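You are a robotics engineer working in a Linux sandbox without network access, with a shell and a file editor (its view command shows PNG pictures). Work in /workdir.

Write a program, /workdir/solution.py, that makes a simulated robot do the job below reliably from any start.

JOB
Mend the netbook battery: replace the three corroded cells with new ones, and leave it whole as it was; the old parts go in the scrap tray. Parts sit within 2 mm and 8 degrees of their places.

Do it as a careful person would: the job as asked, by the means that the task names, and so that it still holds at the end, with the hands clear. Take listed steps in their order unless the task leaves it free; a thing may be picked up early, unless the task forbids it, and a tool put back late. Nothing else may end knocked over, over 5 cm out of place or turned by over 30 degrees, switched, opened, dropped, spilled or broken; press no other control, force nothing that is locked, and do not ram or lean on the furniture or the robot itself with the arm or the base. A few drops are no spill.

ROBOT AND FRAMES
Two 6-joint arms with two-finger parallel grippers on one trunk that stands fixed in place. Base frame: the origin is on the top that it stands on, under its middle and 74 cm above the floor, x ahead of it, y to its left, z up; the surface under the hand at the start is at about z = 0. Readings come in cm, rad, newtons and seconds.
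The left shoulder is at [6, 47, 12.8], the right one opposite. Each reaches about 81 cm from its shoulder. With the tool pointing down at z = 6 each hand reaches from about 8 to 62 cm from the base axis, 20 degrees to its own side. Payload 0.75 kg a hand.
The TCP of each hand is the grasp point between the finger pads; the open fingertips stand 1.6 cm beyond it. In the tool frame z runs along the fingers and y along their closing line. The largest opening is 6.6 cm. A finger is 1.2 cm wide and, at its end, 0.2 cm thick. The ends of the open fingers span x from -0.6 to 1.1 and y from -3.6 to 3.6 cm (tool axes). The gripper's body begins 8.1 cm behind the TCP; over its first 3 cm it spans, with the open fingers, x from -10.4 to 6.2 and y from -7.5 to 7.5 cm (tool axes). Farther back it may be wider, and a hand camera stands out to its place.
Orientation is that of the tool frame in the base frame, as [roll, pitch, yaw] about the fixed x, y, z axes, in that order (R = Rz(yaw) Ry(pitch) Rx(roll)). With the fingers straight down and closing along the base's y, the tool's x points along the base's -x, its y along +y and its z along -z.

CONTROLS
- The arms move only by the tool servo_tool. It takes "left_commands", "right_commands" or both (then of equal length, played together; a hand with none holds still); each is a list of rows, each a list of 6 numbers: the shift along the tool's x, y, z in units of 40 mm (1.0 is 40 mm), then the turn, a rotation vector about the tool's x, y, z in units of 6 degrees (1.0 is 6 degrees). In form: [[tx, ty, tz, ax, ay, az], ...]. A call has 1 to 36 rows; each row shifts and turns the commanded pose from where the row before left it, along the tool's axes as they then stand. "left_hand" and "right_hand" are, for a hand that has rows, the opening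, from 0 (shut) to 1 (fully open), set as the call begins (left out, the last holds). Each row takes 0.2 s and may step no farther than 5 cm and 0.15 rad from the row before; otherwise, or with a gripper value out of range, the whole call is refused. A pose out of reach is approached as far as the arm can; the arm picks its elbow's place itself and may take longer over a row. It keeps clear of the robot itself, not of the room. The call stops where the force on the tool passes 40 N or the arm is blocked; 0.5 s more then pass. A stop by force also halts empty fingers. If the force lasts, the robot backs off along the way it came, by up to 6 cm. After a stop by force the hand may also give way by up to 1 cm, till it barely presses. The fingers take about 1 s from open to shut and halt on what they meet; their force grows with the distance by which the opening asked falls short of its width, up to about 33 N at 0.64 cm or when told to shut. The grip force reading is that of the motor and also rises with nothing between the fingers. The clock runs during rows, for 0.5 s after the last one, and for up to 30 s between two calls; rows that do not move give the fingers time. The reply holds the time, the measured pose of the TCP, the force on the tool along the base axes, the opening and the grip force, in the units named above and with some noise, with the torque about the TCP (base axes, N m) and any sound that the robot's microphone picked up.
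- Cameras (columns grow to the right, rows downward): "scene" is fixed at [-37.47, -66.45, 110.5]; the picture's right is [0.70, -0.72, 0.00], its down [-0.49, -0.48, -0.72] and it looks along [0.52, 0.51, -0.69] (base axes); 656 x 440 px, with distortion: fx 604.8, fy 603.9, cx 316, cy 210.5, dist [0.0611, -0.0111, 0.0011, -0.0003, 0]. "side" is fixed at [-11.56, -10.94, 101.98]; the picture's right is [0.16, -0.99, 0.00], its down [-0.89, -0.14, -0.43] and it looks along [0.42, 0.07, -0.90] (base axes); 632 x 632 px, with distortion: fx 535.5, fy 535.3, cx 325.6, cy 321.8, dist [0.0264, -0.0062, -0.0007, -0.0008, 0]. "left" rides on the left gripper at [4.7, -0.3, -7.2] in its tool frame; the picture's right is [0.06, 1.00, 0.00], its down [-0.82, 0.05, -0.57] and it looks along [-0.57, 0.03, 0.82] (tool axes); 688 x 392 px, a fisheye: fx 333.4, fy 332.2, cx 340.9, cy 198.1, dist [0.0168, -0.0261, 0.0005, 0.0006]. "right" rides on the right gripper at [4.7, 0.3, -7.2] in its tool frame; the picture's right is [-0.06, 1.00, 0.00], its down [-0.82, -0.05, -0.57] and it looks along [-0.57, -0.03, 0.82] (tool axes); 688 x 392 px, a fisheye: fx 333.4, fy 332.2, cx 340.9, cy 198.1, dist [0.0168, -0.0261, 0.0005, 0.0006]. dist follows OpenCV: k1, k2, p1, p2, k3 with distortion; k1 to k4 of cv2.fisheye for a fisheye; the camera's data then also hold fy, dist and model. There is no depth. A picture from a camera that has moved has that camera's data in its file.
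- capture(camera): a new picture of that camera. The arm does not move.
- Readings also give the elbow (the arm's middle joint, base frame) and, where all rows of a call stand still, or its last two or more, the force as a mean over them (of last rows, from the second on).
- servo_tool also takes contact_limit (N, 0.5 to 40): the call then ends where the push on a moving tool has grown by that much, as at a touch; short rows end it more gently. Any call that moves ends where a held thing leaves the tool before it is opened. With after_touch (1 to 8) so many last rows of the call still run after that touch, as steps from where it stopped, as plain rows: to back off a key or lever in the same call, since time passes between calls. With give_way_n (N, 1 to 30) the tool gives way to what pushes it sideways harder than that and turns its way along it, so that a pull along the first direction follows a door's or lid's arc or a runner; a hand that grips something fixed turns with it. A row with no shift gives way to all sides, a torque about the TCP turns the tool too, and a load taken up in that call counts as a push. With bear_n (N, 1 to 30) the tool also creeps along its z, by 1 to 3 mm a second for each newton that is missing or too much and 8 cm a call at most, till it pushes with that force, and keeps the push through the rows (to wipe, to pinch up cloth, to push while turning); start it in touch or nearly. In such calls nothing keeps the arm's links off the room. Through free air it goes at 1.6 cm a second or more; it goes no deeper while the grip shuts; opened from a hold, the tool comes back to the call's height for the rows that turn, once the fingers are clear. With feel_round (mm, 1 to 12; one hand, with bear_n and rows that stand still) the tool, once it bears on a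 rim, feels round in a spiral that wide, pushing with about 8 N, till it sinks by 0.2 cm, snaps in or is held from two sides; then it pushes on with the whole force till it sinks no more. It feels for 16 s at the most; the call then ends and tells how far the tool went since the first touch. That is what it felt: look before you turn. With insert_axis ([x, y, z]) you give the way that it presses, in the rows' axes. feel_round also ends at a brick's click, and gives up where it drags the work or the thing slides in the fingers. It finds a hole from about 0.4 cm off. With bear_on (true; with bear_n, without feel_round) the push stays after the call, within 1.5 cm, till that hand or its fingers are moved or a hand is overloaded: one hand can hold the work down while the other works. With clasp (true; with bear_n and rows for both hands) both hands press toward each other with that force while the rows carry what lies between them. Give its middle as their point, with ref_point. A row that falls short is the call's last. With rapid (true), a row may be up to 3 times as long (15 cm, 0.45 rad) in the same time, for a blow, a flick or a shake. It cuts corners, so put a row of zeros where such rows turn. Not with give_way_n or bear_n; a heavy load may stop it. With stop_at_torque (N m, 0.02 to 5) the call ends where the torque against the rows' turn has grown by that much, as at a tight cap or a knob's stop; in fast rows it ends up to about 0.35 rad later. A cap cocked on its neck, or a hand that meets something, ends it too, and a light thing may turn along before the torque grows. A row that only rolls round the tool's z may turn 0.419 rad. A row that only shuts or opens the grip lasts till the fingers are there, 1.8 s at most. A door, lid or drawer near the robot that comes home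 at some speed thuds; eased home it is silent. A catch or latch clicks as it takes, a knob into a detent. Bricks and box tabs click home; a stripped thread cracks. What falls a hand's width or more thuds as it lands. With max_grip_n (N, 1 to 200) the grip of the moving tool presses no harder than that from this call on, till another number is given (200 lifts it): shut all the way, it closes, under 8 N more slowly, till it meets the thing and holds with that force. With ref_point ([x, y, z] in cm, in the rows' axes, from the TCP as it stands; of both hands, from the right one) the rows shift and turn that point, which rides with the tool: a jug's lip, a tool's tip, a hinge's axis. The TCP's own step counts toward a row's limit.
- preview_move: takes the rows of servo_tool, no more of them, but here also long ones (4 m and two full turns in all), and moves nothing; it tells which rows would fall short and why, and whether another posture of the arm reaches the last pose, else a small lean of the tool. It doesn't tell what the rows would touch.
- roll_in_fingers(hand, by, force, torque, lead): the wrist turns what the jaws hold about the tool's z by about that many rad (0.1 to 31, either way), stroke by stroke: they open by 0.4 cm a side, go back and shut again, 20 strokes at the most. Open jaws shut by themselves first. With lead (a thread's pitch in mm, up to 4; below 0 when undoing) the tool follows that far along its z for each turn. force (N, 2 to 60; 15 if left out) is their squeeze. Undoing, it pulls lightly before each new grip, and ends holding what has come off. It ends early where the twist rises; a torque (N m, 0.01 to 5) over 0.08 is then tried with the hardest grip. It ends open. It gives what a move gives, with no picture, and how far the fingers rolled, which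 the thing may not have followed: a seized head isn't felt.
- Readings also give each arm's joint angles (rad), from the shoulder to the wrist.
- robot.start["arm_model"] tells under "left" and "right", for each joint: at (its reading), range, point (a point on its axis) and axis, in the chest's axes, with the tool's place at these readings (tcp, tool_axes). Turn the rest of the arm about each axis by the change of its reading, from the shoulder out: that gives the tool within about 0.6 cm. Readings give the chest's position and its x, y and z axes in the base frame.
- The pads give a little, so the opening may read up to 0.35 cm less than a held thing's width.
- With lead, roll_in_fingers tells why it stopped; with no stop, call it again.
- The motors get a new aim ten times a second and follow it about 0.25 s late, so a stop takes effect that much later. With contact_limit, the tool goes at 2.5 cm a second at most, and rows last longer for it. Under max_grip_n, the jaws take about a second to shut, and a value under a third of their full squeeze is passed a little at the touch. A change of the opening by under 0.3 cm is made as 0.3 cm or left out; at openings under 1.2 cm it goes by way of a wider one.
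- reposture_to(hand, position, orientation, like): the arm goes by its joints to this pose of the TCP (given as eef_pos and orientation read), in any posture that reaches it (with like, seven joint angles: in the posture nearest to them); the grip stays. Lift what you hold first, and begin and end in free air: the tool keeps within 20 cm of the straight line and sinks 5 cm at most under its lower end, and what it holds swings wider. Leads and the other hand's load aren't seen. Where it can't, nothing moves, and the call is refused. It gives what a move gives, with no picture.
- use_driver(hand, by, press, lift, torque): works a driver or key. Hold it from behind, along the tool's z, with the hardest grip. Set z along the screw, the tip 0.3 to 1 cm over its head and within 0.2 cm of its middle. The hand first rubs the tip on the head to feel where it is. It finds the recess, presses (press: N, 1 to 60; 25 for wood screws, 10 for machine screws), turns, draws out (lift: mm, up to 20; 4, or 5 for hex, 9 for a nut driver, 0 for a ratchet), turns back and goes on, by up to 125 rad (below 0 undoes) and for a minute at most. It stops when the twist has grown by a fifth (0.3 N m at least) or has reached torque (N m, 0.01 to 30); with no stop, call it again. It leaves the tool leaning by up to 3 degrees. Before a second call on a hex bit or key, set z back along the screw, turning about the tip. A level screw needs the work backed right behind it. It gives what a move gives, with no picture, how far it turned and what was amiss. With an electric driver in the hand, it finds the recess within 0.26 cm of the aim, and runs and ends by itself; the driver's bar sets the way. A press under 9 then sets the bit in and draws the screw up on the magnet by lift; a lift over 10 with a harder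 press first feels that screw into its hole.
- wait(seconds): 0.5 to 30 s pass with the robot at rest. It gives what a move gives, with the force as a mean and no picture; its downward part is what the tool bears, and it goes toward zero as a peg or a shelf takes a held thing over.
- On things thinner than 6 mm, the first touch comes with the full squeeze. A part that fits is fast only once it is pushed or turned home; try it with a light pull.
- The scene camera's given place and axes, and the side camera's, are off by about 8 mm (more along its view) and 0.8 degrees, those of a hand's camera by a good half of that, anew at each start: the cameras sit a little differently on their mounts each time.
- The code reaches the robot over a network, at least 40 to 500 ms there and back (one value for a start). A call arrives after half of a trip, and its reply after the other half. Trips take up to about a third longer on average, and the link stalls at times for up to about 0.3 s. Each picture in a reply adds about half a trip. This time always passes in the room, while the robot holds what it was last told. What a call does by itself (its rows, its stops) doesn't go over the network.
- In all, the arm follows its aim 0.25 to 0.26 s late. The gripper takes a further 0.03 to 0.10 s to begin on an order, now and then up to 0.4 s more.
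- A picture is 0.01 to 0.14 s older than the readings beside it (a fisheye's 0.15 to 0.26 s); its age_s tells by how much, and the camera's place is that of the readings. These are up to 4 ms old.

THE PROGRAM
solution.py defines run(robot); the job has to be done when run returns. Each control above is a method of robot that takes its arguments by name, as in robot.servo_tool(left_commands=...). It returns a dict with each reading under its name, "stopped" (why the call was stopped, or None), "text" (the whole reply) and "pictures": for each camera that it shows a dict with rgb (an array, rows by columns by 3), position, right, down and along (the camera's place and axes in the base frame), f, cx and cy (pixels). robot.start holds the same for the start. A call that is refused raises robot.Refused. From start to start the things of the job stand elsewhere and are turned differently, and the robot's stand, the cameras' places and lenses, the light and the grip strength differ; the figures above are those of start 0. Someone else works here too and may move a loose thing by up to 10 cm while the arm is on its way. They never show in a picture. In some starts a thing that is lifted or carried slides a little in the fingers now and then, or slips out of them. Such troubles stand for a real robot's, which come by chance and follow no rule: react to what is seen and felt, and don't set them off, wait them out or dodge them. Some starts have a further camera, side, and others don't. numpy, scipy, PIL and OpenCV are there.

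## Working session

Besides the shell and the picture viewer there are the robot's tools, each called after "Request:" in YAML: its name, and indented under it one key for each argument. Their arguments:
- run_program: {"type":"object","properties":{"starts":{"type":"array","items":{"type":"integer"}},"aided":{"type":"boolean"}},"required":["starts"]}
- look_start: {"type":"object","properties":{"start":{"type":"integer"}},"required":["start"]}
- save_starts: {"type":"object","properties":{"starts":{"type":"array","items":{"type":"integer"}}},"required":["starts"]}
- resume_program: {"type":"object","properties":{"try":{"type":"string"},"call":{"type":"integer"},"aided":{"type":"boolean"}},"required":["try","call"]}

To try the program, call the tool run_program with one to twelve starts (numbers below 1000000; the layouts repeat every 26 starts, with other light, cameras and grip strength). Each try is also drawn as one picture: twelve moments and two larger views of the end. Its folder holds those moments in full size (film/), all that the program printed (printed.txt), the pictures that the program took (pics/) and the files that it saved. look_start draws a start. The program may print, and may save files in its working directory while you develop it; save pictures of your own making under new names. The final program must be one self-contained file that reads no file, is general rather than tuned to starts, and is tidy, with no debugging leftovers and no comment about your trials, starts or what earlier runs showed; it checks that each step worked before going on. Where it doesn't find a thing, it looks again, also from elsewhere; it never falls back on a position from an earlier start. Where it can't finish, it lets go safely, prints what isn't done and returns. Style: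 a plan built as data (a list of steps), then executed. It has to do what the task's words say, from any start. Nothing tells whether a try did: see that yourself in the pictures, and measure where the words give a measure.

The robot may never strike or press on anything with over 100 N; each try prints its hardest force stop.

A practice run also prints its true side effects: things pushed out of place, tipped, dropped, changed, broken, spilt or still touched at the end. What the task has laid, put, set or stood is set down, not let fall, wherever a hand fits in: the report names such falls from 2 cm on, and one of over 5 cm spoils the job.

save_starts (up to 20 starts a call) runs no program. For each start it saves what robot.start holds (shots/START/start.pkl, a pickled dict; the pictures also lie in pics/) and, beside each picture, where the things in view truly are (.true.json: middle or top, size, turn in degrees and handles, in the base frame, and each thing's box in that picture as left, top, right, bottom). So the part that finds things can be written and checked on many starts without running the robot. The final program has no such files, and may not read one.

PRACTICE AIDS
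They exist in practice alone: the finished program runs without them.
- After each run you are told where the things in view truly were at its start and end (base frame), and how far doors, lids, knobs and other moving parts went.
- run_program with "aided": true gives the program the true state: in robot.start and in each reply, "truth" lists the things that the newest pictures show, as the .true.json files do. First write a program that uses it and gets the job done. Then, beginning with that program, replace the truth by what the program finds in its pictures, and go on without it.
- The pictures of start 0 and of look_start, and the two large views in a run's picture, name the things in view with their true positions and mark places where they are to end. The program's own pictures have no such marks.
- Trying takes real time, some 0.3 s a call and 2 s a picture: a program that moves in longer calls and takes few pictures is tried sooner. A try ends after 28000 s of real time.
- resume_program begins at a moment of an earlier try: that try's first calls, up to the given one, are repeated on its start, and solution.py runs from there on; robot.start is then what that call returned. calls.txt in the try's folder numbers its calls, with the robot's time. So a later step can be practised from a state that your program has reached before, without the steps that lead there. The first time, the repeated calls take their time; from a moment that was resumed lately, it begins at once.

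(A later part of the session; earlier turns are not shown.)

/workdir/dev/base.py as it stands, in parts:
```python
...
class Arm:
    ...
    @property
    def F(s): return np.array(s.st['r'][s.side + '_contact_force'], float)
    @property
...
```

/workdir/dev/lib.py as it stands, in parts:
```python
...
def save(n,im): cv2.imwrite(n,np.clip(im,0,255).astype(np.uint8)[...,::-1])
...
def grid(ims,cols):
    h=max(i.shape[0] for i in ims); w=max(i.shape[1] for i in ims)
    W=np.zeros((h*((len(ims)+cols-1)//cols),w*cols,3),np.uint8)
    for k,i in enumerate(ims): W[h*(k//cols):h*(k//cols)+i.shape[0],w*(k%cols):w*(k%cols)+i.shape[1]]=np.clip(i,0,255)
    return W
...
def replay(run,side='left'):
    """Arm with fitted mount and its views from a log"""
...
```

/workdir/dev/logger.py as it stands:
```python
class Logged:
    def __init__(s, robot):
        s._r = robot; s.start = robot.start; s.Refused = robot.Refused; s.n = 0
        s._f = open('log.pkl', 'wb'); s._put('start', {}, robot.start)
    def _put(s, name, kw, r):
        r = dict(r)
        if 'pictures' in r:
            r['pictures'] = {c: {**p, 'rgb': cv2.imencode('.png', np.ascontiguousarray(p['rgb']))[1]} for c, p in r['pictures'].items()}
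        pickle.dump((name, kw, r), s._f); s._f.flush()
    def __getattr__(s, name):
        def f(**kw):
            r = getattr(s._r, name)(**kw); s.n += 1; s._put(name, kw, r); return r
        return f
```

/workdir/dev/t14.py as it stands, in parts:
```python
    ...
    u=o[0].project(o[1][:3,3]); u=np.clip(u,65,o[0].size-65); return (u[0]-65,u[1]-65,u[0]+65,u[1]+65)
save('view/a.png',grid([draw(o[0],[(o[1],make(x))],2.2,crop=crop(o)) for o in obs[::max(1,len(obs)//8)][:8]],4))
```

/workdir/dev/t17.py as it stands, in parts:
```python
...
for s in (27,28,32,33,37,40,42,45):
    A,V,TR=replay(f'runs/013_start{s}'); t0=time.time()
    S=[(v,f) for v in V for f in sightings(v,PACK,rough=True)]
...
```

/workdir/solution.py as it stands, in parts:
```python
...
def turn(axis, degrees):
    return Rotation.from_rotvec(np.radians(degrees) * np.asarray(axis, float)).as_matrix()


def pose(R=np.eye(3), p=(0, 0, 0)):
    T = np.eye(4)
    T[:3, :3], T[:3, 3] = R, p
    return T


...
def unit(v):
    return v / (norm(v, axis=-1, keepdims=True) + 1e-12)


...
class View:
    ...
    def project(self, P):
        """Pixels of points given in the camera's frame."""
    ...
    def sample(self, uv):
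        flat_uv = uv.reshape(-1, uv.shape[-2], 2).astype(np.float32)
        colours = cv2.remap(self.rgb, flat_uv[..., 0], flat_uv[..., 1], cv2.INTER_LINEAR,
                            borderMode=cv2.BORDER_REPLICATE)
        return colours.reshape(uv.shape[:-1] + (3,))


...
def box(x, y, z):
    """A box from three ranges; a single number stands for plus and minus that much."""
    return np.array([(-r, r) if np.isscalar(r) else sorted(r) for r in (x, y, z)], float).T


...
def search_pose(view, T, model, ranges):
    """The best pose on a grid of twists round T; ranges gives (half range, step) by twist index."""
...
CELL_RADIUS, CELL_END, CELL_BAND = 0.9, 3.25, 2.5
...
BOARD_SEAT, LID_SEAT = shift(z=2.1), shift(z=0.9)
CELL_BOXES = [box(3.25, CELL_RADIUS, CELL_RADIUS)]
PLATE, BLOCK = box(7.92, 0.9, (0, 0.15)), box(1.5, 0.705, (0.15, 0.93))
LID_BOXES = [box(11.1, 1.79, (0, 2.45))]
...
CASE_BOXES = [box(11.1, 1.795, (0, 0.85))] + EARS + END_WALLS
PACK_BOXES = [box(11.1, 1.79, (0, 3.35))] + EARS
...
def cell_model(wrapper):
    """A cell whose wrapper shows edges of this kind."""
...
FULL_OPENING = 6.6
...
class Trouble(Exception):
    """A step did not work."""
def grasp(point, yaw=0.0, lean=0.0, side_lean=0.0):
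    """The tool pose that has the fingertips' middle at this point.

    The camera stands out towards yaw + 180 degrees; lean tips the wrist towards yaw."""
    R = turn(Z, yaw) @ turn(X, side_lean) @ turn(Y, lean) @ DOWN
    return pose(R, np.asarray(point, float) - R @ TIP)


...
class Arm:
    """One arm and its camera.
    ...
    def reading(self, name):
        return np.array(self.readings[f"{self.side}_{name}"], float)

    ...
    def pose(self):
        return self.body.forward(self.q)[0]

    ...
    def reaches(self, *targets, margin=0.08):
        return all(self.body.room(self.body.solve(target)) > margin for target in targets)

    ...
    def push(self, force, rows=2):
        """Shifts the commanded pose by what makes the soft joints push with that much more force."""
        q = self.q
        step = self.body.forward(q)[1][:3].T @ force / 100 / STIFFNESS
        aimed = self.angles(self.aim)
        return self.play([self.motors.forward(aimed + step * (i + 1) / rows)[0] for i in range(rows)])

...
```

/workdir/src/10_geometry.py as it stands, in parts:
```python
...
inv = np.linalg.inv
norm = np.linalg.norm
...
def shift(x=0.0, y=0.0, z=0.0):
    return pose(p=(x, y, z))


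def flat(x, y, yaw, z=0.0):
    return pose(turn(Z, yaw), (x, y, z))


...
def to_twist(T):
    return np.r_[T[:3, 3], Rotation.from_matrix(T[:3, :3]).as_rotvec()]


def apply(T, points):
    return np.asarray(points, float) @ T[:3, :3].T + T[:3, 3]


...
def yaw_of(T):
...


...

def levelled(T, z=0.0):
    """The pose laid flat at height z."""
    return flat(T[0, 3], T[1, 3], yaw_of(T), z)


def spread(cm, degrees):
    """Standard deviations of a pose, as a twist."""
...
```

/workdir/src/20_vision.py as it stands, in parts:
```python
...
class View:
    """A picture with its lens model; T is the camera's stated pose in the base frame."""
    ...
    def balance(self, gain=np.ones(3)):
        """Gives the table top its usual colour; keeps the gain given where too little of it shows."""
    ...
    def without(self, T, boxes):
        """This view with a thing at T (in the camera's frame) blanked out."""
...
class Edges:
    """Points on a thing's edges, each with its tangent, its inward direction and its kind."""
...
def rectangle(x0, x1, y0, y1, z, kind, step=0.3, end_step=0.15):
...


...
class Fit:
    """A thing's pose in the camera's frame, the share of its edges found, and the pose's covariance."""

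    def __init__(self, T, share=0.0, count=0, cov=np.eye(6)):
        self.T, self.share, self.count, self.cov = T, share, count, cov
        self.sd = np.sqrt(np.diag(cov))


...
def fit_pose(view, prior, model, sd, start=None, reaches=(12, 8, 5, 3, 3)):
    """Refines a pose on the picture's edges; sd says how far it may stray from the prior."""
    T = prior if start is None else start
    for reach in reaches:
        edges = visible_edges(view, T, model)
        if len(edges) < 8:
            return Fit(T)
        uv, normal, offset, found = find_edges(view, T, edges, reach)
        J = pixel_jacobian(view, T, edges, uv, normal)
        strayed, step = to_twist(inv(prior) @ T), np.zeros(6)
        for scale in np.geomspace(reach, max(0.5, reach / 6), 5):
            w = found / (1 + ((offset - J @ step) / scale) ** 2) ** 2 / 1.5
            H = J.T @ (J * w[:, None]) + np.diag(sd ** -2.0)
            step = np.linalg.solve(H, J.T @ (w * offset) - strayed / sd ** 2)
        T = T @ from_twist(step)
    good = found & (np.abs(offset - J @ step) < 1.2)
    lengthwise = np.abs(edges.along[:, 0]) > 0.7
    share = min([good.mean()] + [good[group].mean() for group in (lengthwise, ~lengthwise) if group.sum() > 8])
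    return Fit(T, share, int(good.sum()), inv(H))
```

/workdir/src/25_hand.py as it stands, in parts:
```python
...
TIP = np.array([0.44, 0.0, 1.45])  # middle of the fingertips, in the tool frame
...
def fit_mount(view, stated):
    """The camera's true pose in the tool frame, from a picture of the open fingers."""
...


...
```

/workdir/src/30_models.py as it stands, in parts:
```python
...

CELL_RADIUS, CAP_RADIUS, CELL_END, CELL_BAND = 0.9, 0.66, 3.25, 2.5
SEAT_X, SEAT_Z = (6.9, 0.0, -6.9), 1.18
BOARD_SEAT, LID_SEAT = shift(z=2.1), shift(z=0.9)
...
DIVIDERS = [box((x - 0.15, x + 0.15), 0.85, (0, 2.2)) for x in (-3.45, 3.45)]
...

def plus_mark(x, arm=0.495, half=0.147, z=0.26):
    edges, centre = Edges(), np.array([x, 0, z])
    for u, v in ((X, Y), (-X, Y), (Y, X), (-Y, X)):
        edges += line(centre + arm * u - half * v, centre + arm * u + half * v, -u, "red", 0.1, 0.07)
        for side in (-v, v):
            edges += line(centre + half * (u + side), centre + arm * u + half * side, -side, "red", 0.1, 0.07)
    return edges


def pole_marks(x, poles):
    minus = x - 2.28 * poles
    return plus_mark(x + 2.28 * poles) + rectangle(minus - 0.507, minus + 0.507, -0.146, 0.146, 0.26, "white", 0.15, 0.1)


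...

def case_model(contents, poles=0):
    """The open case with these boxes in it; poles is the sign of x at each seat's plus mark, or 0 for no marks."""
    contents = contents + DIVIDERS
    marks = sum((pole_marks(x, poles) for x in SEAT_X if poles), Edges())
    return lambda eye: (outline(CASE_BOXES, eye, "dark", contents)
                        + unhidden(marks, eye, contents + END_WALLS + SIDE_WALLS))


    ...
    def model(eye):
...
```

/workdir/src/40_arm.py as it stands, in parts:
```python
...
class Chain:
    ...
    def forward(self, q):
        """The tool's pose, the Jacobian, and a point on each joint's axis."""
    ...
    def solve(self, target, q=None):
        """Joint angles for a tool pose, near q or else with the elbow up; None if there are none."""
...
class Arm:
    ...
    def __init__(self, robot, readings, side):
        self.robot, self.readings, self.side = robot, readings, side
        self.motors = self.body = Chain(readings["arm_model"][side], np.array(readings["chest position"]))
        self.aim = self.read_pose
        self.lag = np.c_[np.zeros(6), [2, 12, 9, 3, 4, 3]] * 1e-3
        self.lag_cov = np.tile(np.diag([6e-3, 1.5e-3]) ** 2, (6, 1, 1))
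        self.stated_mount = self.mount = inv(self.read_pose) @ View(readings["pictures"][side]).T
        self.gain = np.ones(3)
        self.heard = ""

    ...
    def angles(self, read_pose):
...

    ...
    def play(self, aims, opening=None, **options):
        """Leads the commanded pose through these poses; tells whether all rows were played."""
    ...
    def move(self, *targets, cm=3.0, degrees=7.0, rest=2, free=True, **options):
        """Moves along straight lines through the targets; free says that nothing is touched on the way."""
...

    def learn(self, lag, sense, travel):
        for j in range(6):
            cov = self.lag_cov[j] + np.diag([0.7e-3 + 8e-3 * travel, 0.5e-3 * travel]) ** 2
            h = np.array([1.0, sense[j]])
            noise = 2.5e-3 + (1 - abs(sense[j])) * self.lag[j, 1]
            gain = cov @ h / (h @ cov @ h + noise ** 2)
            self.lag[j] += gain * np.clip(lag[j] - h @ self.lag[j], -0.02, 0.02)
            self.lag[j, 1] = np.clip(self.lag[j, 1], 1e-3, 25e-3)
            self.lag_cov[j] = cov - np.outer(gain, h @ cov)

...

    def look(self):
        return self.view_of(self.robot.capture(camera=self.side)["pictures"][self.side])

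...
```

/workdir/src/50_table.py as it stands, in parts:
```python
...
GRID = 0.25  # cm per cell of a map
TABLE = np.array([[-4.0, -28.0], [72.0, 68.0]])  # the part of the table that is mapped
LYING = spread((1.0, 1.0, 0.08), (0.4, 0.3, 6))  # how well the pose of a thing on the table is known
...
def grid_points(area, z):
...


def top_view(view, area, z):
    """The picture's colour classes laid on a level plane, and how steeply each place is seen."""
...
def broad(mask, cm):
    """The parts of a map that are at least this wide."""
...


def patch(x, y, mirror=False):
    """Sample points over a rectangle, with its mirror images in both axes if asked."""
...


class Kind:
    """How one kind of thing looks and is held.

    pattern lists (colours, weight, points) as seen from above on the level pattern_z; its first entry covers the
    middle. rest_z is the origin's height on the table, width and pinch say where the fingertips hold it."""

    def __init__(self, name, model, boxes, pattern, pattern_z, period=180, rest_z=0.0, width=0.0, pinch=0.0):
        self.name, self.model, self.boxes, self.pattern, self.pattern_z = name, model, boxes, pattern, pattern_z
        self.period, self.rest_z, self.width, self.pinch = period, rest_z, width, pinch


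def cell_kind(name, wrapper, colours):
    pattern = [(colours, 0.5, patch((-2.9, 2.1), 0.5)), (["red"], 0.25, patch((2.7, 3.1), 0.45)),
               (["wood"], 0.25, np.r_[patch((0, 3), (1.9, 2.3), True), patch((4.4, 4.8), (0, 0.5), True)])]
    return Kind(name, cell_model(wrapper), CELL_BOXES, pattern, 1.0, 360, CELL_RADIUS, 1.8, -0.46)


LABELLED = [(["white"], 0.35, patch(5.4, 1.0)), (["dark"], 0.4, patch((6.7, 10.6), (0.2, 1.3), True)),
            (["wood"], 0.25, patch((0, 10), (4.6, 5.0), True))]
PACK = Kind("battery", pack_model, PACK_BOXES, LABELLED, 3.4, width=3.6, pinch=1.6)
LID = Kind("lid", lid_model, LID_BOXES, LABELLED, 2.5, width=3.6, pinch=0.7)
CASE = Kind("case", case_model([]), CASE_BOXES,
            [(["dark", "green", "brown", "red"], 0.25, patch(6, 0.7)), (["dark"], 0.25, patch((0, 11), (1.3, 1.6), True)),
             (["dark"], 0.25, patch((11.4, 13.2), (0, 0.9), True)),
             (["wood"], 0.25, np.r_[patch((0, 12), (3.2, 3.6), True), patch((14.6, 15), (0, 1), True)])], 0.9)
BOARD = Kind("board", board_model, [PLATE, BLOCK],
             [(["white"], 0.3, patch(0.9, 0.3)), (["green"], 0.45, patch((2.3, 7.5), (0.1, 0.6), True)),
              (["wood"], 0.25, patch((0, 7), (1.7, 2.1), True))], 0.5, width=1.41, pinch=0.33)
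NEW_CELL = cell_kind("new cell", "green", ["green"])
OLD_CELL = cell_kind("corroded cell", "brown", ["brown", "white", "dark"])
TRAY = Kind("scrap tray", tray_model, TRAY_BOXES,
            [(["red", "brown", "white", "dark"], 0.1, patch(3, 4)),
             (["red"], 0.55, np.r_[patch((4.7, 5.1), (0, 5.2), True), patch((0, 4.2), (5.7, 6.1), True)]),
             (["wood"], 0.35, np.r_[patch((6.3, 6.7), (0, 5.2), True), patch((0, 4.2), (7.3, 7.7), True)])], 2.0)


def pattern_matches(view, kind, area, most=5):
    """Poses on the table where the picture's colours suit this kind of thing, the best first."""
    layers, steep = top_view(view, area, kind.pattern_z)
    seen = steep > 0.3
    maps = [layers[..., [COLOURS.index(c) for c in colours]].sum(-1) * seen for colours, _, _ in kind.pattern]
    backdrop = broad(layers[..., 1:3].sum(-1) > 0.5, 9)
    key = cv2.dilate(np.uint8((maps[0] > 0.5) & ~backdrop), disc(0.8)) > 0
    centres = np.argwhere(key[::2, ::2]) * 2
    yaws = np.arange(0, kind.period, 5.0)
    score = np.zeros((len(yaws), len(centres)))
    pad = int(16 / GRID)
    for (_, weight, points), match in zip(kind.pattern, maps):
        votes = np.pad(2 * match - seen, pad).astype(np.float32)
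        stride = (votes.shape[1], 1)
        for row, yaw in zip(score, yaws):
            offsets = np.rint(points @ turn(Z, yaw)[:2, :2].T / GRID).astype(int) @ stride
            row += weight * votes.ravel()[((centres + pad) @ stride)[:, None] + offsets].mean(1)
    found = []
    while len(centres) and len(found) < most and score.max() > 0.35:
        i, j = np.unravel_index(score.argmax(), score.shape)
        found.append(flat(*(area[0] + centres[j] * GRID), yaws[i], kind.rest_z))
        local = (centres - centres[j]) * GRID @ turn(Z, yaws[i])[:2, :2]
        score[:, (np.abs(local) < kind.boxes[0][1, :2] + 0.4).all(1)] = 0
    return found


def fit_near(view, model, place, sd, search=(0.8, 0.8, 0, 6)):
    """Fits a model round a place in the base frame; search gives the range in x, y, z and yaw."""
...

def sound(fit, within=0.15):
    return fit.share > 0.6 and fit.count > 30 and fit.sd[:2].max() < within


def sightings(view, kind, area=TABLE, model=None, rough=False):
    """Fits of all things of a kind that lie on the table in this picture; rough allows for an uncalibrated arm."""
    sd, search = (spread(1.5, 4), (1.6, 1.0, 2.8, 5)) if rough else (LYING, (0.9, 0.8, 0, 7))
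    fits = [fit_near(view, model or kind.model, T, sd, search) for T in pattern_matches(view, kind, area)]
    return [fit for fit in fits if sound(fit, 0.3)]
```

```bash
cd /workdir; python3 - <<'E'
import re
def sub(f,a,b,n=1):
    s=open(f).read(); assert s.count(a)>=1,(f,a); open(f,'w').write(s.replace(a,b) if n==0 else s.replace(a,b,n))
sub('src/30_models.py','0.9, 0.66, 3.25','0.9, 0.72, 3.25')
sub('src/30_models.py','''def case_model(contents, poles=0):
    """The open case with these boxes in it; poles is the sign of x at each seat's plus mark, or 0 for no marks."""
    contents = contents + DIVIDERS
    marks = sum((pole_marks(x, poles) for x in SEAT_X if poles), Edges())''','''def case_model(contents, poles=()):
    """The open case with these boxes in it; poles says for each seat to which side of it its plus mark lies."""
    contents = contents + DIVIDERS
    marks = sum((pole_marks(x, side) for x, side in zip(SEAT_X, poles)), Edges())''')
sub('src/30_models.py','''def pole_marks(x, poles):
    minus = x - 2.28 * poles
    return plus_mark(x + 2.28 * poles) + rectangle(minus - 0.507, minus + 0.507, -0.146, 0.146, 0.26, "white", 0.15, 0.1)''','''def pole_marks(x, side):
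    plus, minus = x + MARK_X * side, x - MARK_X * side
    return plus_mark(plus) + rectangle(minus - 0.507, minus + 0.507, -0.146, 0.146, FLOOR_Z, "white", 0.15, 0.1)''')
sub('src/30_models.py','''def plus_mark(x, arm=0.495, half=0.147, z=0.26):
    edges, centre = Edges(), np.array([x, 0, z])''','''def plus_mark(x, arm=0.495, half=0.147):
    edges, centre = Edges(), np.array([x, 0, FLOOR_Z])''')
sub('src/30_models.py','SEAT_X, SEAT_Z = (6.9, 0.0, -6.9), 1.18','SEAT_X, SEAT_Z, MARK_X, FLOOR_Z = (6.9, 0.0, -6.9), 1.18, 2.28, 0.26')
sub('src/20_vision.py','''    """A thing's pose in the camera's frame, the share of its edges found, and the pose's covariance."""

    def __init__(self, T, share=0.0, count=0, cov=np.eye(6)):
        self.T, self.share, self.count, self.cov = T, share, count, cov''','''    """A thing's pose in the camera's frame with its covariance.

    in_view is the share of its edges that could be seen, share how many of those were found."""

    def __init__(self, T, in_view=0.0, share=0.0, count=0, cov=np.eye(6)):
        self.T, self.in_view, self.share, self.count, self.cov = T, in_view, share, count, cov''')
sub('src/20_vision.py','return Fit(T, share, int(good.sum()), inv(H))','return Fit(T, len(edges) / len(model(inv(T)[:3, 3])), share, int(good.sum()), inv(H))')
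sub('src/10_geometry.py','''def levelled(T, z=0.0):
    """The pose laid flat at height z."""
    return flat(T[0, 3], T[1, 3], yaw_of(T), z)
''','''def levelled(T):
    return flat(T[0, 3], T[1, 3], yaw_of(T), T[2, 3])


def raised(T, cm):
    return shift(z=cm) @ T


def apart(A, B):
    return norm(A[:2, 3] - B[:2, 3])
''')
sub('src/40_arm.py','''        self.stated_mount = self.mount = inv(self.read_pose) @ View(readings["pictures"][side]).T
        self.gain = np.ones(3)
''','''        view = View(readings["pictures"][side])
        self.gain = view.balance()
        self.stated_mount = self.mount = inv(self.read_pose) @ view.T
''')
sub('src/40_arm.py','''    def learn(self''','''    def settle(self, target, point=TIP, free=True, **options):
        """Moves to a target near by; the wrist, whose levers are short, then makes up for the sticking joints."""
        error = self.error(target, point)
        if options or norm(error / spread((0.25, 0.25, 0.08), (1, 1, 3))) > 1:
            if not self.move(target, cm=1.0, free=free, **options):
                return False
        for _ in range(4):
            error = self.error(target, point)[[0, 1, 5]]
            if norm(error * (1, 1, 10)) < 0.04:
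                break
            q, aimed = self.q, self.angles(self.aim)
            T, J, _ = self.body.forward(q)
            J[:3] += np.cross(J[3:].T, T[:3, :3] @ point).T
            for j, step in enumerate(np.linalg.solve(J[[0, 1, 5], 3:], error), 3):
                if abs(step) > 0.001:
                    sense = np.sign(step)
                    slack = max(sense * (aimed[j] - q[j]), sense * self.lag[j, 0] + 0.7 * self.lag[j, 1])
                    aimed[j] = q[j] + np.clip(step, -0.02, 0.02) + sense * slack
            if not self.play([self.motors.forward(aimed)[0]] * 2):
                return False
        return True

    def error(self, target, point=TIP):
        """The shift of a point on the tool, and the turn, that are missing to the target."""
        T = self.pose
        return np.r_[apply(target, point) - apply(T, point), to_twist(target @ inv(T))[3:]]

    def learn(self''')
sub('src/40_arm.py','''    def look(self):''','''    def fit_camera(self):
        """Finds how the camera sits on the hand from a picture of the open fingers; tells whether it did."""
        view = View(self.robot.capture(camera=self.side)["pictures"][self.side])
        self.gain = view.balance(self.gain)
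        mount, share = fit_mount(view, self.stated_mount)
        if share > 0.6:
            self.mount = mount
        return share > 0.6

    def look(self):''')
E
grep -n "levelled" src/*.py dev/lib.py; cat dev/tools.py | head -30
```

```text
src/10_geometry.py:50:def levelled(T):
import pickle, numpy as np, cv2
from scipy.spatial.transform import Rotation as Rot
np.set_printoptions(precision=3, suppress=True, linewidth=170)
def load(run):
    out=[]
    with open(f'{run}/log.pkl','rb') as f:
        while True:
            try: n,kw,r=pickle.load(f)
            except EOFError: break
            for c,p in r.get('pictures',{}).items(): p['rgb']=cv2.imdecode(p['rgb'],1)
            out.append((n,kw,r))
    return out
def rpy(o): return Rot.from_euler('xyz', o).as_matrix()
class Kin:
    def __init__(s, start, side):
        m=start['arm_model'][side]; k=[0,1,3,4,5,6]; s.k=k
        c=np.array(start['chest position'])
        s.at=np.array(m['at'])[k]; s.pt=np.array(m['point'])[k]+c
        s.ax=np.array(m['axis'])[k]; s.ax/=np.linalg.norm(s.ax,axis=1)[:,None]
        s.p0=np.array(m['tcp'])+c; s.R0=Rot.from_matrix(np.array(m['tool_axes']).T).as_matrix()
    def fk(s,q):
        R=np.eye(3); t=np.zeros(3); A=[]; P=[]
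        for i in range(6):
            A.append(R@s.ax[i]); P.append(R@s.pt[i]+t)
            Ri=Rot.from_rotvec(s.ax[i]*(q[i]-s.at[i])).as_matrix()
            t=t+R@(s.pt[i]-Ri@s.pt[i]); R=R@Ri
        p=R@s.p0+t; A=np.array(A); P=np.array(P)
        return p,R@s.R0,np.vstack([np.cross(A,p-P).T,A.T])
    def ik(s,p,R,q):
        q=np.array(q,float)
```

```bash
cd /workdir; python3 - <<'E'
s=open('src/50_table.py').read()
a=s.index('def sound(fit')
s=s[:a]+'''def sound(fit, within=0.15):
    return fit.share > 0.6 and fit.count > 30 and fit.sd[:2].max() < within


def sightings(view, kind, model=None, rough=False):
    """Fits of all things of a kind in this picture; rough allows for an uncalibrated arm or a thing that lies high."""
    sd, search = (spread(1.5, 4), (1.6, 1.0, 2.8, 5)) if rough else (LYING, (0.9, 0.8, 0, 7))
    fits = [fit_near(view, model or kind.model, T, sd, search) for T in pattern_matches(view, kind, TABLE)]
    return [fit for fit in fits if sound(fit, 0.3) and fit.in_view > kind.least_in_view]


def face(fit, place):
    """Turns the fit of a thing whose ends look alike so that it points the way of this place."""
    if fit.place[:3, 0] @ place[:3, 0] < 0:
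        flip = np.diag([-1.0, -1.0, 1.0, -1.0, -1.0, 1.0])
        fit.T, fit.place, fit.cov = fit.T @ flat(0, 0, 180), fit.place @ flat(0, 0, 180), flip @ fit.cov @ flip
    return fit


def distance_map(mask):
    """How far each place is from the mask; negative inside it."""
    outside, inside = (cv2.distanceTransform(np.uint8(m), cv2.DIST_L2, 5) for m in (~mask, mask))
    return (outside - inside) * GRID


def map_values(values, points):
    ij = np.clip(np.rint((points[..., :2] - TABLE[0]) / GRID).astype(int), 0, np.array(values.shape) - 1)
    return values[ij[..., 0], ij[..., 1]]


def box_gap(place, half, points):
    """How far points lie beside a rectangle of these half sizes."""
    return norm(np.maximum(np.abs(apply(inv(place), points)[..., :2]) - half, 0), axis=-1)


class Table:
    """Where the table is bare, and how far each place is from the walls, the leaflet and other tall things."""

    def __init__(self, views=()):
        self.points = grid_points(TABLE, 0.0)
        self.bare, grey = np.zeros((2,) + self.points.shape[:2], bool)
        for view in views:
            layers, steep = top_view(view, TABLE, 0.0)
            self.bare |= broad((layers[..., 0] > 0.6) & (steep > 0.45), 1.0)
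            grey |= (layers[..., 1:3].sum(-1) > 0.5) & (steep > 0.3)
        self.from_tall = distance_map(broad(~broad(self.bare | ~grey, 1.5) & ~self.bare, 7.5))

    def free_places(self, thing, others):
        """Places where a long thing could lie with room for the fingers, the nearest and roomiest first."""
        taken = ~self.bare
        for other in others:
            taken |= box_gap(other.place, other.kind.half, self.points) == 0
        room = distance_map(taken)
        centres = self.points[::4, ::4].reshape(-1, 3)
        length, width = thing.kind.half
        found = []
        for angle in (0, -20, 20, -45, 45, -70, 70, 90):
            yaw = yaw_of(thing.place) + angle
            spine = np.linspace(-1, 1, 15)[:, None] * (length - width / 2) * turn(Z, yaw)[:, 0]
            gap = map_values(room, centres[:, None] + spine).min(1) - width
            cost = 0.2 * norm(centres - thing.place[:3, 3], axis=1) + 0.03 * abs(angle) - 6 * np.minimum(gap, 3.2)
            found += [(cost[i], *centres[i, :2], yaw) for i in np.flatnonzero(gap > 1.2)]
        return (flat(x, y, yaw, thing.kind.rest_z) for _, x, y, yaw in sorted(found)[:1500])
'''
a=s.index('class Kind:'); b=s.index('def pattern_matches')
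s=s[:a]+'''class Kind:
    """How one kind of thing looks and is held.

    pattern lists (colours, weight, points) as seen from above on the level pattern_z; its first entry covers the
    middle. rest_z is the origin's height on the table. The fingertips hold it at the height pinch, where it is
    width wide."""

    def __init__(self, name, model, boxes, pattern, pattern_z, period=180, rest_z=0.0, width=0.0, pinch=0.0,
                 least_in_view=0.5):
        self.name, self.model, self.boxes, self.pattern, self.pattern_z = name, model, boxes, pattern, pattern_z
        self.period, self.rest_z, self.width, self.pinch = period, rest_z, width, pinch
        self.least_in_view = least_in_view
        self.half, self.top = np.max(boxes, (0, 1))[:2], np.max(boxes, (0, 1))[2]


def cell_kind(name, wrapper, colours):
    pattern = [(colours, 0.5, patch((-2.9, 2.1), 0.5)), (["red"], 0.25, patch((2.7, 3.1), 0.45)),
               (["wood"], 0.25, np.r_[patch((0, 3), (1.9, 2.3), True), patch((4.4, 4.8), (0, 0.5), True)])]
    return Kind(name, cell_model(wrapper), CELL_BOXES, pattern, 1.0, 360, CELL_RADIUS, 1.8, -0.46, 0.85)


LABELLED = [(["white"], 0.35, patch(5.4, 1.0)), (["dark"], 0.4, patch((6.7, 10.6), (0.2, 1.3), True)),
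            (["wood"], 0.25, patch((0, 10), (4.6, 5.0), True))]
PACK = Kind("battery", pack_model, PACK_BOXES, LABELLED, 3.4)
LID = Kind("lid", lid_model, LID_BOXES, LABELLED, 2.5, width=3.6, pinch=0.7)
CASE = Kind("case", case_model([]), CASE_BOXES,
            [(["dark", "green", "brown", "red"], 0.25, patch(6, 0.7)),
             (["dark"], 0.25, patch((0, 11), (1.3, 1.6), True)), (["dark"], 0.25, patch((11.4, 13.2), (0, 0.9), True)),
             (["wood"], 0.25, np.r_[patch((0, 12), (3.2, 3.6), True), patch((14.6, 15), (0, 1), True)])], 0.9)
BOARD = Kind("board", board_model, [PLATE, BLOCK],
             [(["white"], 0.3, patch(0.9, 0.3)), (["green"], 0.45, patch((2.3, 7.5), (0.1, 0.6), True)),
              (["wood"], 0.25, patch((0, 7), (1.7, 2.1), True))], 0.5, width=1.41, pinch=0.33)
NEW_CELL = cell_kind("new cell", "green", ["green"])
OLD_CELL = cell_kind("corroded cell", "brown", ["brown", "white", "dark"])
TRAY = Kind("scrap tray", tray_model, TRAY_BOXES,
            [(["red", "brown", "white", "dark"], 0.1, patch(3, 4)),
             (["red"], 0.55, np.r_[patch((4.7, 5.1), (0, 5.2), True), patch((0, 4.2), (5.7, 6.1), True)]),
             (["wood"], 0.35, np.r_[patch((6.3, 6.7), (0, 5.2), True), patch((0, 4.2), (7.3, 7.7), True)])], 2.0)


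'''+s[b:]
open('src/50_table.py','w').write(s)
E
cat > src/60_worker.py <<'E'
# ---------------------------------------------------------------- handling things

CARRY_Z, HOVER_Z = 4.0, 6.0  # heights of a carried thing's underside and of empty fingertips on the way
HAND = np.array([(x, side * y, z) for x, y, z in ((-10.4, 2.5, -8), (-10.4, 2.5, -12), (6.2, 2.5, -7), (3, 7, -8),
                                                  (-3, 7, -8), (0, 4, -22), (-4, 0, -22), (4, 0, -22))
                 for side in (-1, 1)])
HUBS = [(22, 22), (26, 32), (18, 14), (32, 14), (32, 26), (28, 42), (22, 6)]
SWEEP = [grasp((26, y, 23), 90, lean) for y, lean in ((30, 0), (40, 0), (20, 0), (14, 10), (9, 22), (4, 35), (2, 45))]
NEAR = spread((0.5, 0.5, 0.12), (0.4, 0.3, 4))  # how well a thing's pose is known once it has been found
HELD = spread((0.6, 0.08, 0.4), (0.7, 8, 1.5))  # how far a thing may sit from where the fingers took it
GRIP_FORCE = 30


def at_height(T, z):
    """The tool pose with its fingertips at this height."""
    return raised(T, z - apply(T, TIP)[2])


def corners(boxes):
    return np.array([(x, y, z) for b in boxes for x in b[:, 0] for y in b[:, 1] for z in b[:, 2]])


def misplacement(place, goal):
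    """How far a thing is from its goal: in cm along and across it and in height, and its slope in degrees."""
    T = inv(goal) @ place
    return np.abs(np.r_[T[:3, 3], np.degrees(np.arcsin(T[2, 0]))])


class Thing:
    """A part and where it is; it goes along with the case or the tray while it lies in one."""

    def __init__(self, kind, place, inside=None):
        self.kind = kind
        self.put(place, inside)

    def put(self, place, inside):
        self.inside, self.offset = inside, inv(inside.place) @ place if inside else place

    @property
    def place(self):
        return self.inside.place @ self.offset if self.inside else self.offset


class Worker:
    """Finds, takes, carries and sets down things with the left hand."""

    def __init__(self, robot):
        readings = dict(robot.start)
        self.arm, self.helper = Arm(robot, readings, "left"), Arm(robot, readings, "right")
        self.table = Table()
        self.things, self.case, self.poles = [], None, ()
        self.held, self.hold = None, None  # the thing in the fingers and its pose in the tool frame

    # ------------------------------------------------------------ moving

    def clearance(self, *poses):
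        """How far the hand stays from tall things at these poses."""
        points = HAND if self.held is None else np.r_[HAND, apply(self.hold, corners(self.held.kind.boxes))]
        return min(map_values(self.table.from_tall, apply(T, points)).min() for T in poses)

    def go(self, *targets, **options):
        if not self.arm.move(*targets, **options):
            raise Trouble("the arm was stopped on its way")

    def settle(self, target, **options):
        if not self.arm.settle(target, self.hold[:3, 3] if self.held else TIP, **options):
            raise Trouble("the arm was stopped")

    def route_room(self, route):
        path = [self.arm.q]
        try:
            for target in route:
                path += self.arm.body.path(path[-1], target, 3.0, 12.0)
        except Trouble:
            return -np.inf
        if min(map(self.arm.body.room, path[1:])) < 0:
            return -np.inf
        return self.clearance(*(self.arm.body.forward(q)[0] for q in path))

    def travel(self, target, **options):
        """Goes to a pose above the parts, by a detour where the straight way passes something tall."""
        start = self.arm.pose
        needed = min(2.0, self.clearance(start, target)) - 0.5
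        z = max(apply(T, TIP)[2] for T in (start, target))
        best = [target]
        room = self.route_room(best)
        for hub in sorted(HUBS, key=lambda hub: norm(hub - start[:2, 3]) + norm(hub - target[:2, 3])):
            if room >= needed:
                break
            route = [pose(T[:3, :3], np.r_[hub, z] - T[:3, :3] @ TIP) for T in (start, target)] + [target]
            room, best = max((room, best), (self.route_room(route), route), key=lambda option: option[0])
        self.go(*best, cm=2.2 if self.held else 3.0, **options)

    def over(self, target):
        """The pose above this one at which the hand, with what it holds, clears all the parts."""
        if self.held is None:
            return at_height(target, HOVER_Z)
        return raised(target, CARRY_Z - apply(target @ self.hold, corners(self.held.kind.boxes))[:, 2].min())

    def rise(self):
        target = self.over(self.arm.pose)
        if target[2, 3] > self.arm.pose[2, 3]:
            self.go(target, cm=0.8)

    # ------------------------------------------------------------ looking

    def model(self, thing):
        if thing.kind is not CASE:
            return thing.kind.model
        contents = [b + part.offset[:3, 3] for part in self.things if part.inside is thing for b in part.kind.boxes]
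        return case_model(contents, self.poles)

    def look(self):
        """A new picture; a held thing is measured in it and then blanked out."""
        view = self.arm.look()
        if self.held is None:
            return view
        kind = self.held.kind
        if self.arm.opening < kind.width - 0.5:
            raise Trouble(f"the {kind.name} slipped out of the fingers")
        prior = inv(self.arm.mount) @ self.hold
        start = search_pose(view, prior, kind.model, {0: (1.2, 0.1), 2: (0.7, 0.1), 4: (0.25, 0.025)})
        fit = fit_pose(view, prior, kind.model, HELD, start)
        if not sound(fit, 0.3):
            raise Trouble(f"the {kind.name} is not seen in the fingers")
        self.hold = self.arm.mount @ fit.T
        self.held.put(view.tool @ self.hold, None)
        return view.without(fit.T, kind.boxes)

    def refit(self, thing, view, sd=NEAR, search=(0.8, 0.8, 0, 6)):
        """Measures a thing anew if the picture shows it about where it was; returns the fit, or None."""
        fit = fit_near(view, self.model(thing), thing.place, sd, search)
        if not sound(fit):
            return None
        thing.put(levelled(fit.place), thing.inside)
        return fit

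    def unclaimed(self, fit, thing):
        return all(apart(fit.place, other.place) > 1.2 for other in self.things
                   if other is not thing and other.kind is thing.kind)

    def recognise(self, thing, view):
        """Looks for a thing all over this picture; tells whether it is there."""
        for rough in (False, True):
            fits = [fit for fit in sightings(view, thing.kind, self.model(thing), rough) if self.unclaimed(fit, thing)]
            if fits:
                fit = min(fits, key=lambda fit: apart(fit.place, thing.place))
                thing.put(levelled((fit if thing.kind.period == 360 else face(fit, thing.place)).place), None)
                return True
        return False

    def lookout(self, place, back, yaw=90):
        """A pose from which the camera looks down on this place from well above."""
        for lean in (0, 15, 30, 45):
            ahead = turn(Z, yaw)[:, 0]
            target = grasp(place[:3, 3] * (1, 1, 0) + (0.5 * lean - back) * ahead + 18 * Z, yaw, lean)
            for nearer in (0, 8, 16):
                moved = shift(-nearer) @ target
                if self.arm.reaches(moved) and self.clearance(moved) > 1.5:
                    return moved
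        return SWEEP[0]

    def find(self, thing):
        """Looks for a thing from above its last place, and then all over the table."""
        for target in [self.lookout(thing.place, back) for back in (6, 13, -1)] + SWEEP:
            self.travel(target, opening=FULL_OPENING)
            if self.recognise(thing, self.look()):
                return
        raise Trouble(f"the {thing.kind.name} is not to be found")

    def watch(self, thing, viewpoint, **options):
        """Measures a thing from a viewpoint given in its own frame, following it if it has moved."""
        for _ in range(5):
            before = thing.place
            self.travel(before @ viewpoint, **options)
            if not self.refit(thing, self.look()):
                if self.held:
                    raise Trouble(f"the {thing.kind.name} is not where it was")
                self.find(thing)
            elif apart(thing.place, before) < 0.6:
                return
        raise Trouble(f"the {thing.kind.name} cannot be measured")

    # ------------------------------------------------------------ taking

    def close_on(self, thing, grip, measured):
        """Sinks from above to a grip given in the thing's frame; measured is the thing that the camera goes by."""
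        kind = thing.kind
        above = kind.top - kind.pinch + 0.5
        self.settle(raised(thing.place @ grip, above), opening=kind.width + (1.0 if kind is LID else 0.7))
        if not self.refit(measured, self.look(), search=(0.5, 0.5, 0, 4)):
            raise Trouble(f"the {measured.kind.name} is not where it was")
        target = thing.place @ grip
        for height in (above, 0.4 * above, 0):
            self.settle(raised(target, height), free=height > 0)
        if self.arm.error(target)[2] < -0.3:
            raise Trouble(f"the fingers do not get down beside the {kind.name}")
        if abs(self.arm.grip(0, max_grip_n=GRIP_FORCE) - (kind.width - 0.12)) > 0.25:
            raise Trouble(f"the fingers missed the {kind.name}")

    def have(self, thing):
        """Notes that the fingers hold this thing, which they have squared and centred."""
        T = inv(self.arm.pose) @ thing.place
        x = unit(T[:3, 0] * (1, 0, 1))
        y = Y * np.sign(T[1, 1])
        self.held, self.hold = thing, pose(np.c_[x, y, np.cross(x, y)], T[:3, 3] * (1, 0, 1))
        thing.put(thing.place, None)

    def take(self, thing, choose_grip):
        """Picks a thing up; choose_grip gives the tool's pose in its frame once it is known where it lies."""
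        measured = self.case if thing.inside is self.case else thing
        for _ in range(3):
            before, grip = thing.place, choose_grip()
            viewpoint = inv(measured.place) @ self.over(before @ grip)
            self.watch(measured, viewpoint, opening=thing.kind.width + 3)
            if apart(thing.place, before) < 1.0:
                break
        self.close_on(thing, grip, measured)
        self.have(thing)
        self.rise()
        self.look()

    # ------------------------------------------------------------ setting down

    def lower(self, goal, heights, tolerance):
        """Lets the held thing down on its goal by stages; tells whether it got there, or else lifts it again."""
        for height in heights:
            self.settle(raised(goal @ inv(self.hold), height), free=height == heights[0])
        self.go(raised(goal @ inv(self.hold), -0.08), cm=0.3, free=False)
        self.look()
        if (misplacement(self.held.place, goal) < tolerance).all():
            return True
        self.rise()
        return False

    def let_go(self, inside):
        """Opens the fingers a little and lifts them off."""
        thing, self.held = self.held, None
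        thing.put(levelled(self.arm.pose @ self.hold), inside)
        self.arm.grip(thing.kind.width + 0.55, rows=3)
        self.rise()
        return thing

    def park(self):
        """Sets the held thing down on a bare part of the table."""
        thing = self.held
        for _ in range(4):
            for goal in self.table.free_places(thing, [other for other in self.things if other is not thing]):
                target = goal @ inv(self.hold)
                if self.arm.reaches(target, self.over(target), margin=0.25) and self.clearance(target) > 2.5:
                    break
            else:
                break
            self.travel(self.over(target))
            self.look()
            if self.lower(goal, [0.6], (1.0, 1.0, 0.3, 2.5)):
                self.let_go(None)
                return self.refit(thing, self.look())
            self.table.bare &= box_gap(goal, thing.kind.half, self.table.points) > 0
        raise Trouble(f"there is no room for the {thing.kind.name}")

    def seat(self, seat, entry, tolerance):
        """Puts the held thing in its seat in the case, whose guides begin entry above the seat."""
        thing, case = self.held, self.case
        for _ in range(3):
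            # The held thing hides its seat, so the case is first measured from beside its end.
            hand = inv(case.place) @ self.over(case.place @ seat @ inv(self.hold))
            end = 9.0 * np.sign(hand[0, 0]) if thing.kind is not NEW_CELL else seat[0, 3]
            asides = [shift(end - apply(hand, TIP)[0], y, 1.0) @ hand for y in (-4.2, 4.2)]
            self.watch(case, max(asides, key=lambda T: min(self.clearance(case.place @ T), 3)))
            self.travel(case.place @ hand)
            above = max(entry + 0.3, thing.kind.rest_z + 3.0 - seat[2, 3] if thing.kind is LID else 0)
            self.settle(raised(case.place @ seat @ inv(self.hold), above))
            view = self.look()
            if thing.kind is not LID and not self.refit(case, view, spread((0.04, 0.2, 0.08), (0.3, 0.3, 1)), (0, 0.4, 0, 2)):
                raise Trouble("the case is not where it was")
            if self.lower(case.place @ seat, [entry + 0.15, entry - 0.2, entry - 0.5], tolerance):
                return self.let_go(case)
        raise Trouble(f"the {thing.kind.name} does not go into its seat")

E
cat > src/70_job.py <<'E'
# ---------------------------------------------------------------- the job

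HELPER_REST = grasp((28, -34, 22))
# Viewpoints in the battery's frame, whose x points towards the right arm.
CALIBRATION = [grasp((6, 0, 14), 180, 20), grasp((0, -4, 14), 90, 5), grasp((-8, 0, 7)), grasp((9, 0, 6), 180)]
END_VIEW = grasp((9.5, 0, 9), 180)
EAR = np.array([11.95, 0.0, 0.85])
PULL_GRIP = grasp((10.0, 0, LID.pinch), 180, 20)
FINGERS_OUTSIDE = np.array([(x, side * y, z) for x, y, z in ((-0.1, 1.4, 1.45), (1.0, 1.4, 1.45), (-0.3, 1.7, 0.4),
                                                             (1.2, 1.7, 0.4), (-0.5, 2.0, -0.6), (1.5, 2.0, -0.6),
                                                             (0.4, 2.4, -2), (0.4, 5.6, -4.3), (-10.4, 2.5, -8))
                            for side in (-1, 1)])


def cell_seat(index, pole=1):
    return flat(SEAT_X[index], 0, 90 - 90 * pole, SEAT_Z)


class Job(Worker):
    """The steps of the repair. Each may be begun anew after trouble, and checks its result."""

    # ------------------------------------------------------------ getting ready

    def clear_helper(self):
        helper = self.helper
        if apply(helper.pose, TIP)[2] < 8:
            helper.move(raised(helper.pose, 1.5), cm=0.4, rest=0, free=False)
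            helper.move(helper.pose @ shift(z=-8), rest=0)
        if apart(helper.pose, HELPER_REST) > 3 and not helper.move(at_height(helper.pose, 18), HELPER_REST):
            raise Trouble("the right hand does not get out of the way")

    def calibrate(self, arm, views, place, known):
        """Finds an arm's errors from its pictures of the battery; returns the battery's place."""
        pairs = [(view, face(fit, place)) for view in views for fit in sightings(view, PACK, rough=True)[:1]]
        before = arm.body
        for first in range(len(pairs) - 2):
            found, misfit = arm.calibrate(pairs[first:], place if known else flat(*pairs[-1][1].place[:2, 3],
                                          yaw_of(pairs[-1][1].place)), known)
            if misfit < 2.0:
                return found
        arm.body = before
        raise Trouble("the pictures of the battery do not agree")

    def survey(self):
        """Maps the table, calibrates the left arm on the battery, and finds the tray and the new cells."""
        arm = self.arm
        self.clear_helper()
        for target in SWEEP:
            self.go(target, opening=FULL_OPENING)
            if arm.fit_camera():
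                break
        views = []
        for target in SWEEP:
            self.go(target)
            views.append(self.look())
        self.table = Table(views)
        fits = [fit for view in views for fit in sightings(view, PACK, rough=True)]
        if not fits:
            raise Trouble("the battery is not to be found")
        best = face(max(fits, key=lambda fit: fit.count), flat(0, 0, -90)).place
        self.case = Thing(PACK, flat(*best[:2, 3], yaw_of(best)))
        close = []
        for viewpoint in CALIBRATION:
            self.travel(self.case.place @ viewpoint)
            close.append(self.look())
        self.case.put(self.calibrate(arm, views + close, self.case.place, False), None)
        for view in views:
            arm.place(view)
        self.table = Table(views)
        self.lid, self.board = (Thing(kind, self.case.place @ seat, self.case)
                                for kind, seat in ((LID, LID_SEAT), (BOARD, BOARD_SEAT)))
        self.old = [Thing(OLD_CELL, self.case.place @ cell_seat(i), self.case) for i in range(3)]
        self.things = [self.case, self.lid, self.board] + self.old
        self.tray, = self.collect(TRAY, 1, views)
        self.new = self.collect(NEW_CELL, 3, views)

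    def collect(self, kind, count, views):
        """So many things of a kind, from these pictures or else from new ones."""
        found = []
        for fit in sorted((fit for view in views for fit in sightings(view, kind)),
                          key=lambda fit: -fit.share * fit.in_view / (0.1 + fit.sd[:2].max())):
            if len(found) < count and all(apart(fit.place, thing.place) > 1.6 for thing in found):
                found.append(Thing(kind, levelled(fit.place)))
        self.things += found
        while len(found) < count:
            found.append(Thing(kind, raised(self.case.place, kind.rest_z)))
            self.find(found[-1])
            self.things.append(found[-1])
        return found

    # ------------------------------------------------------------ opening

    def hold_case_down(self):
        """Presses the shut right fingers on the case's ear."""
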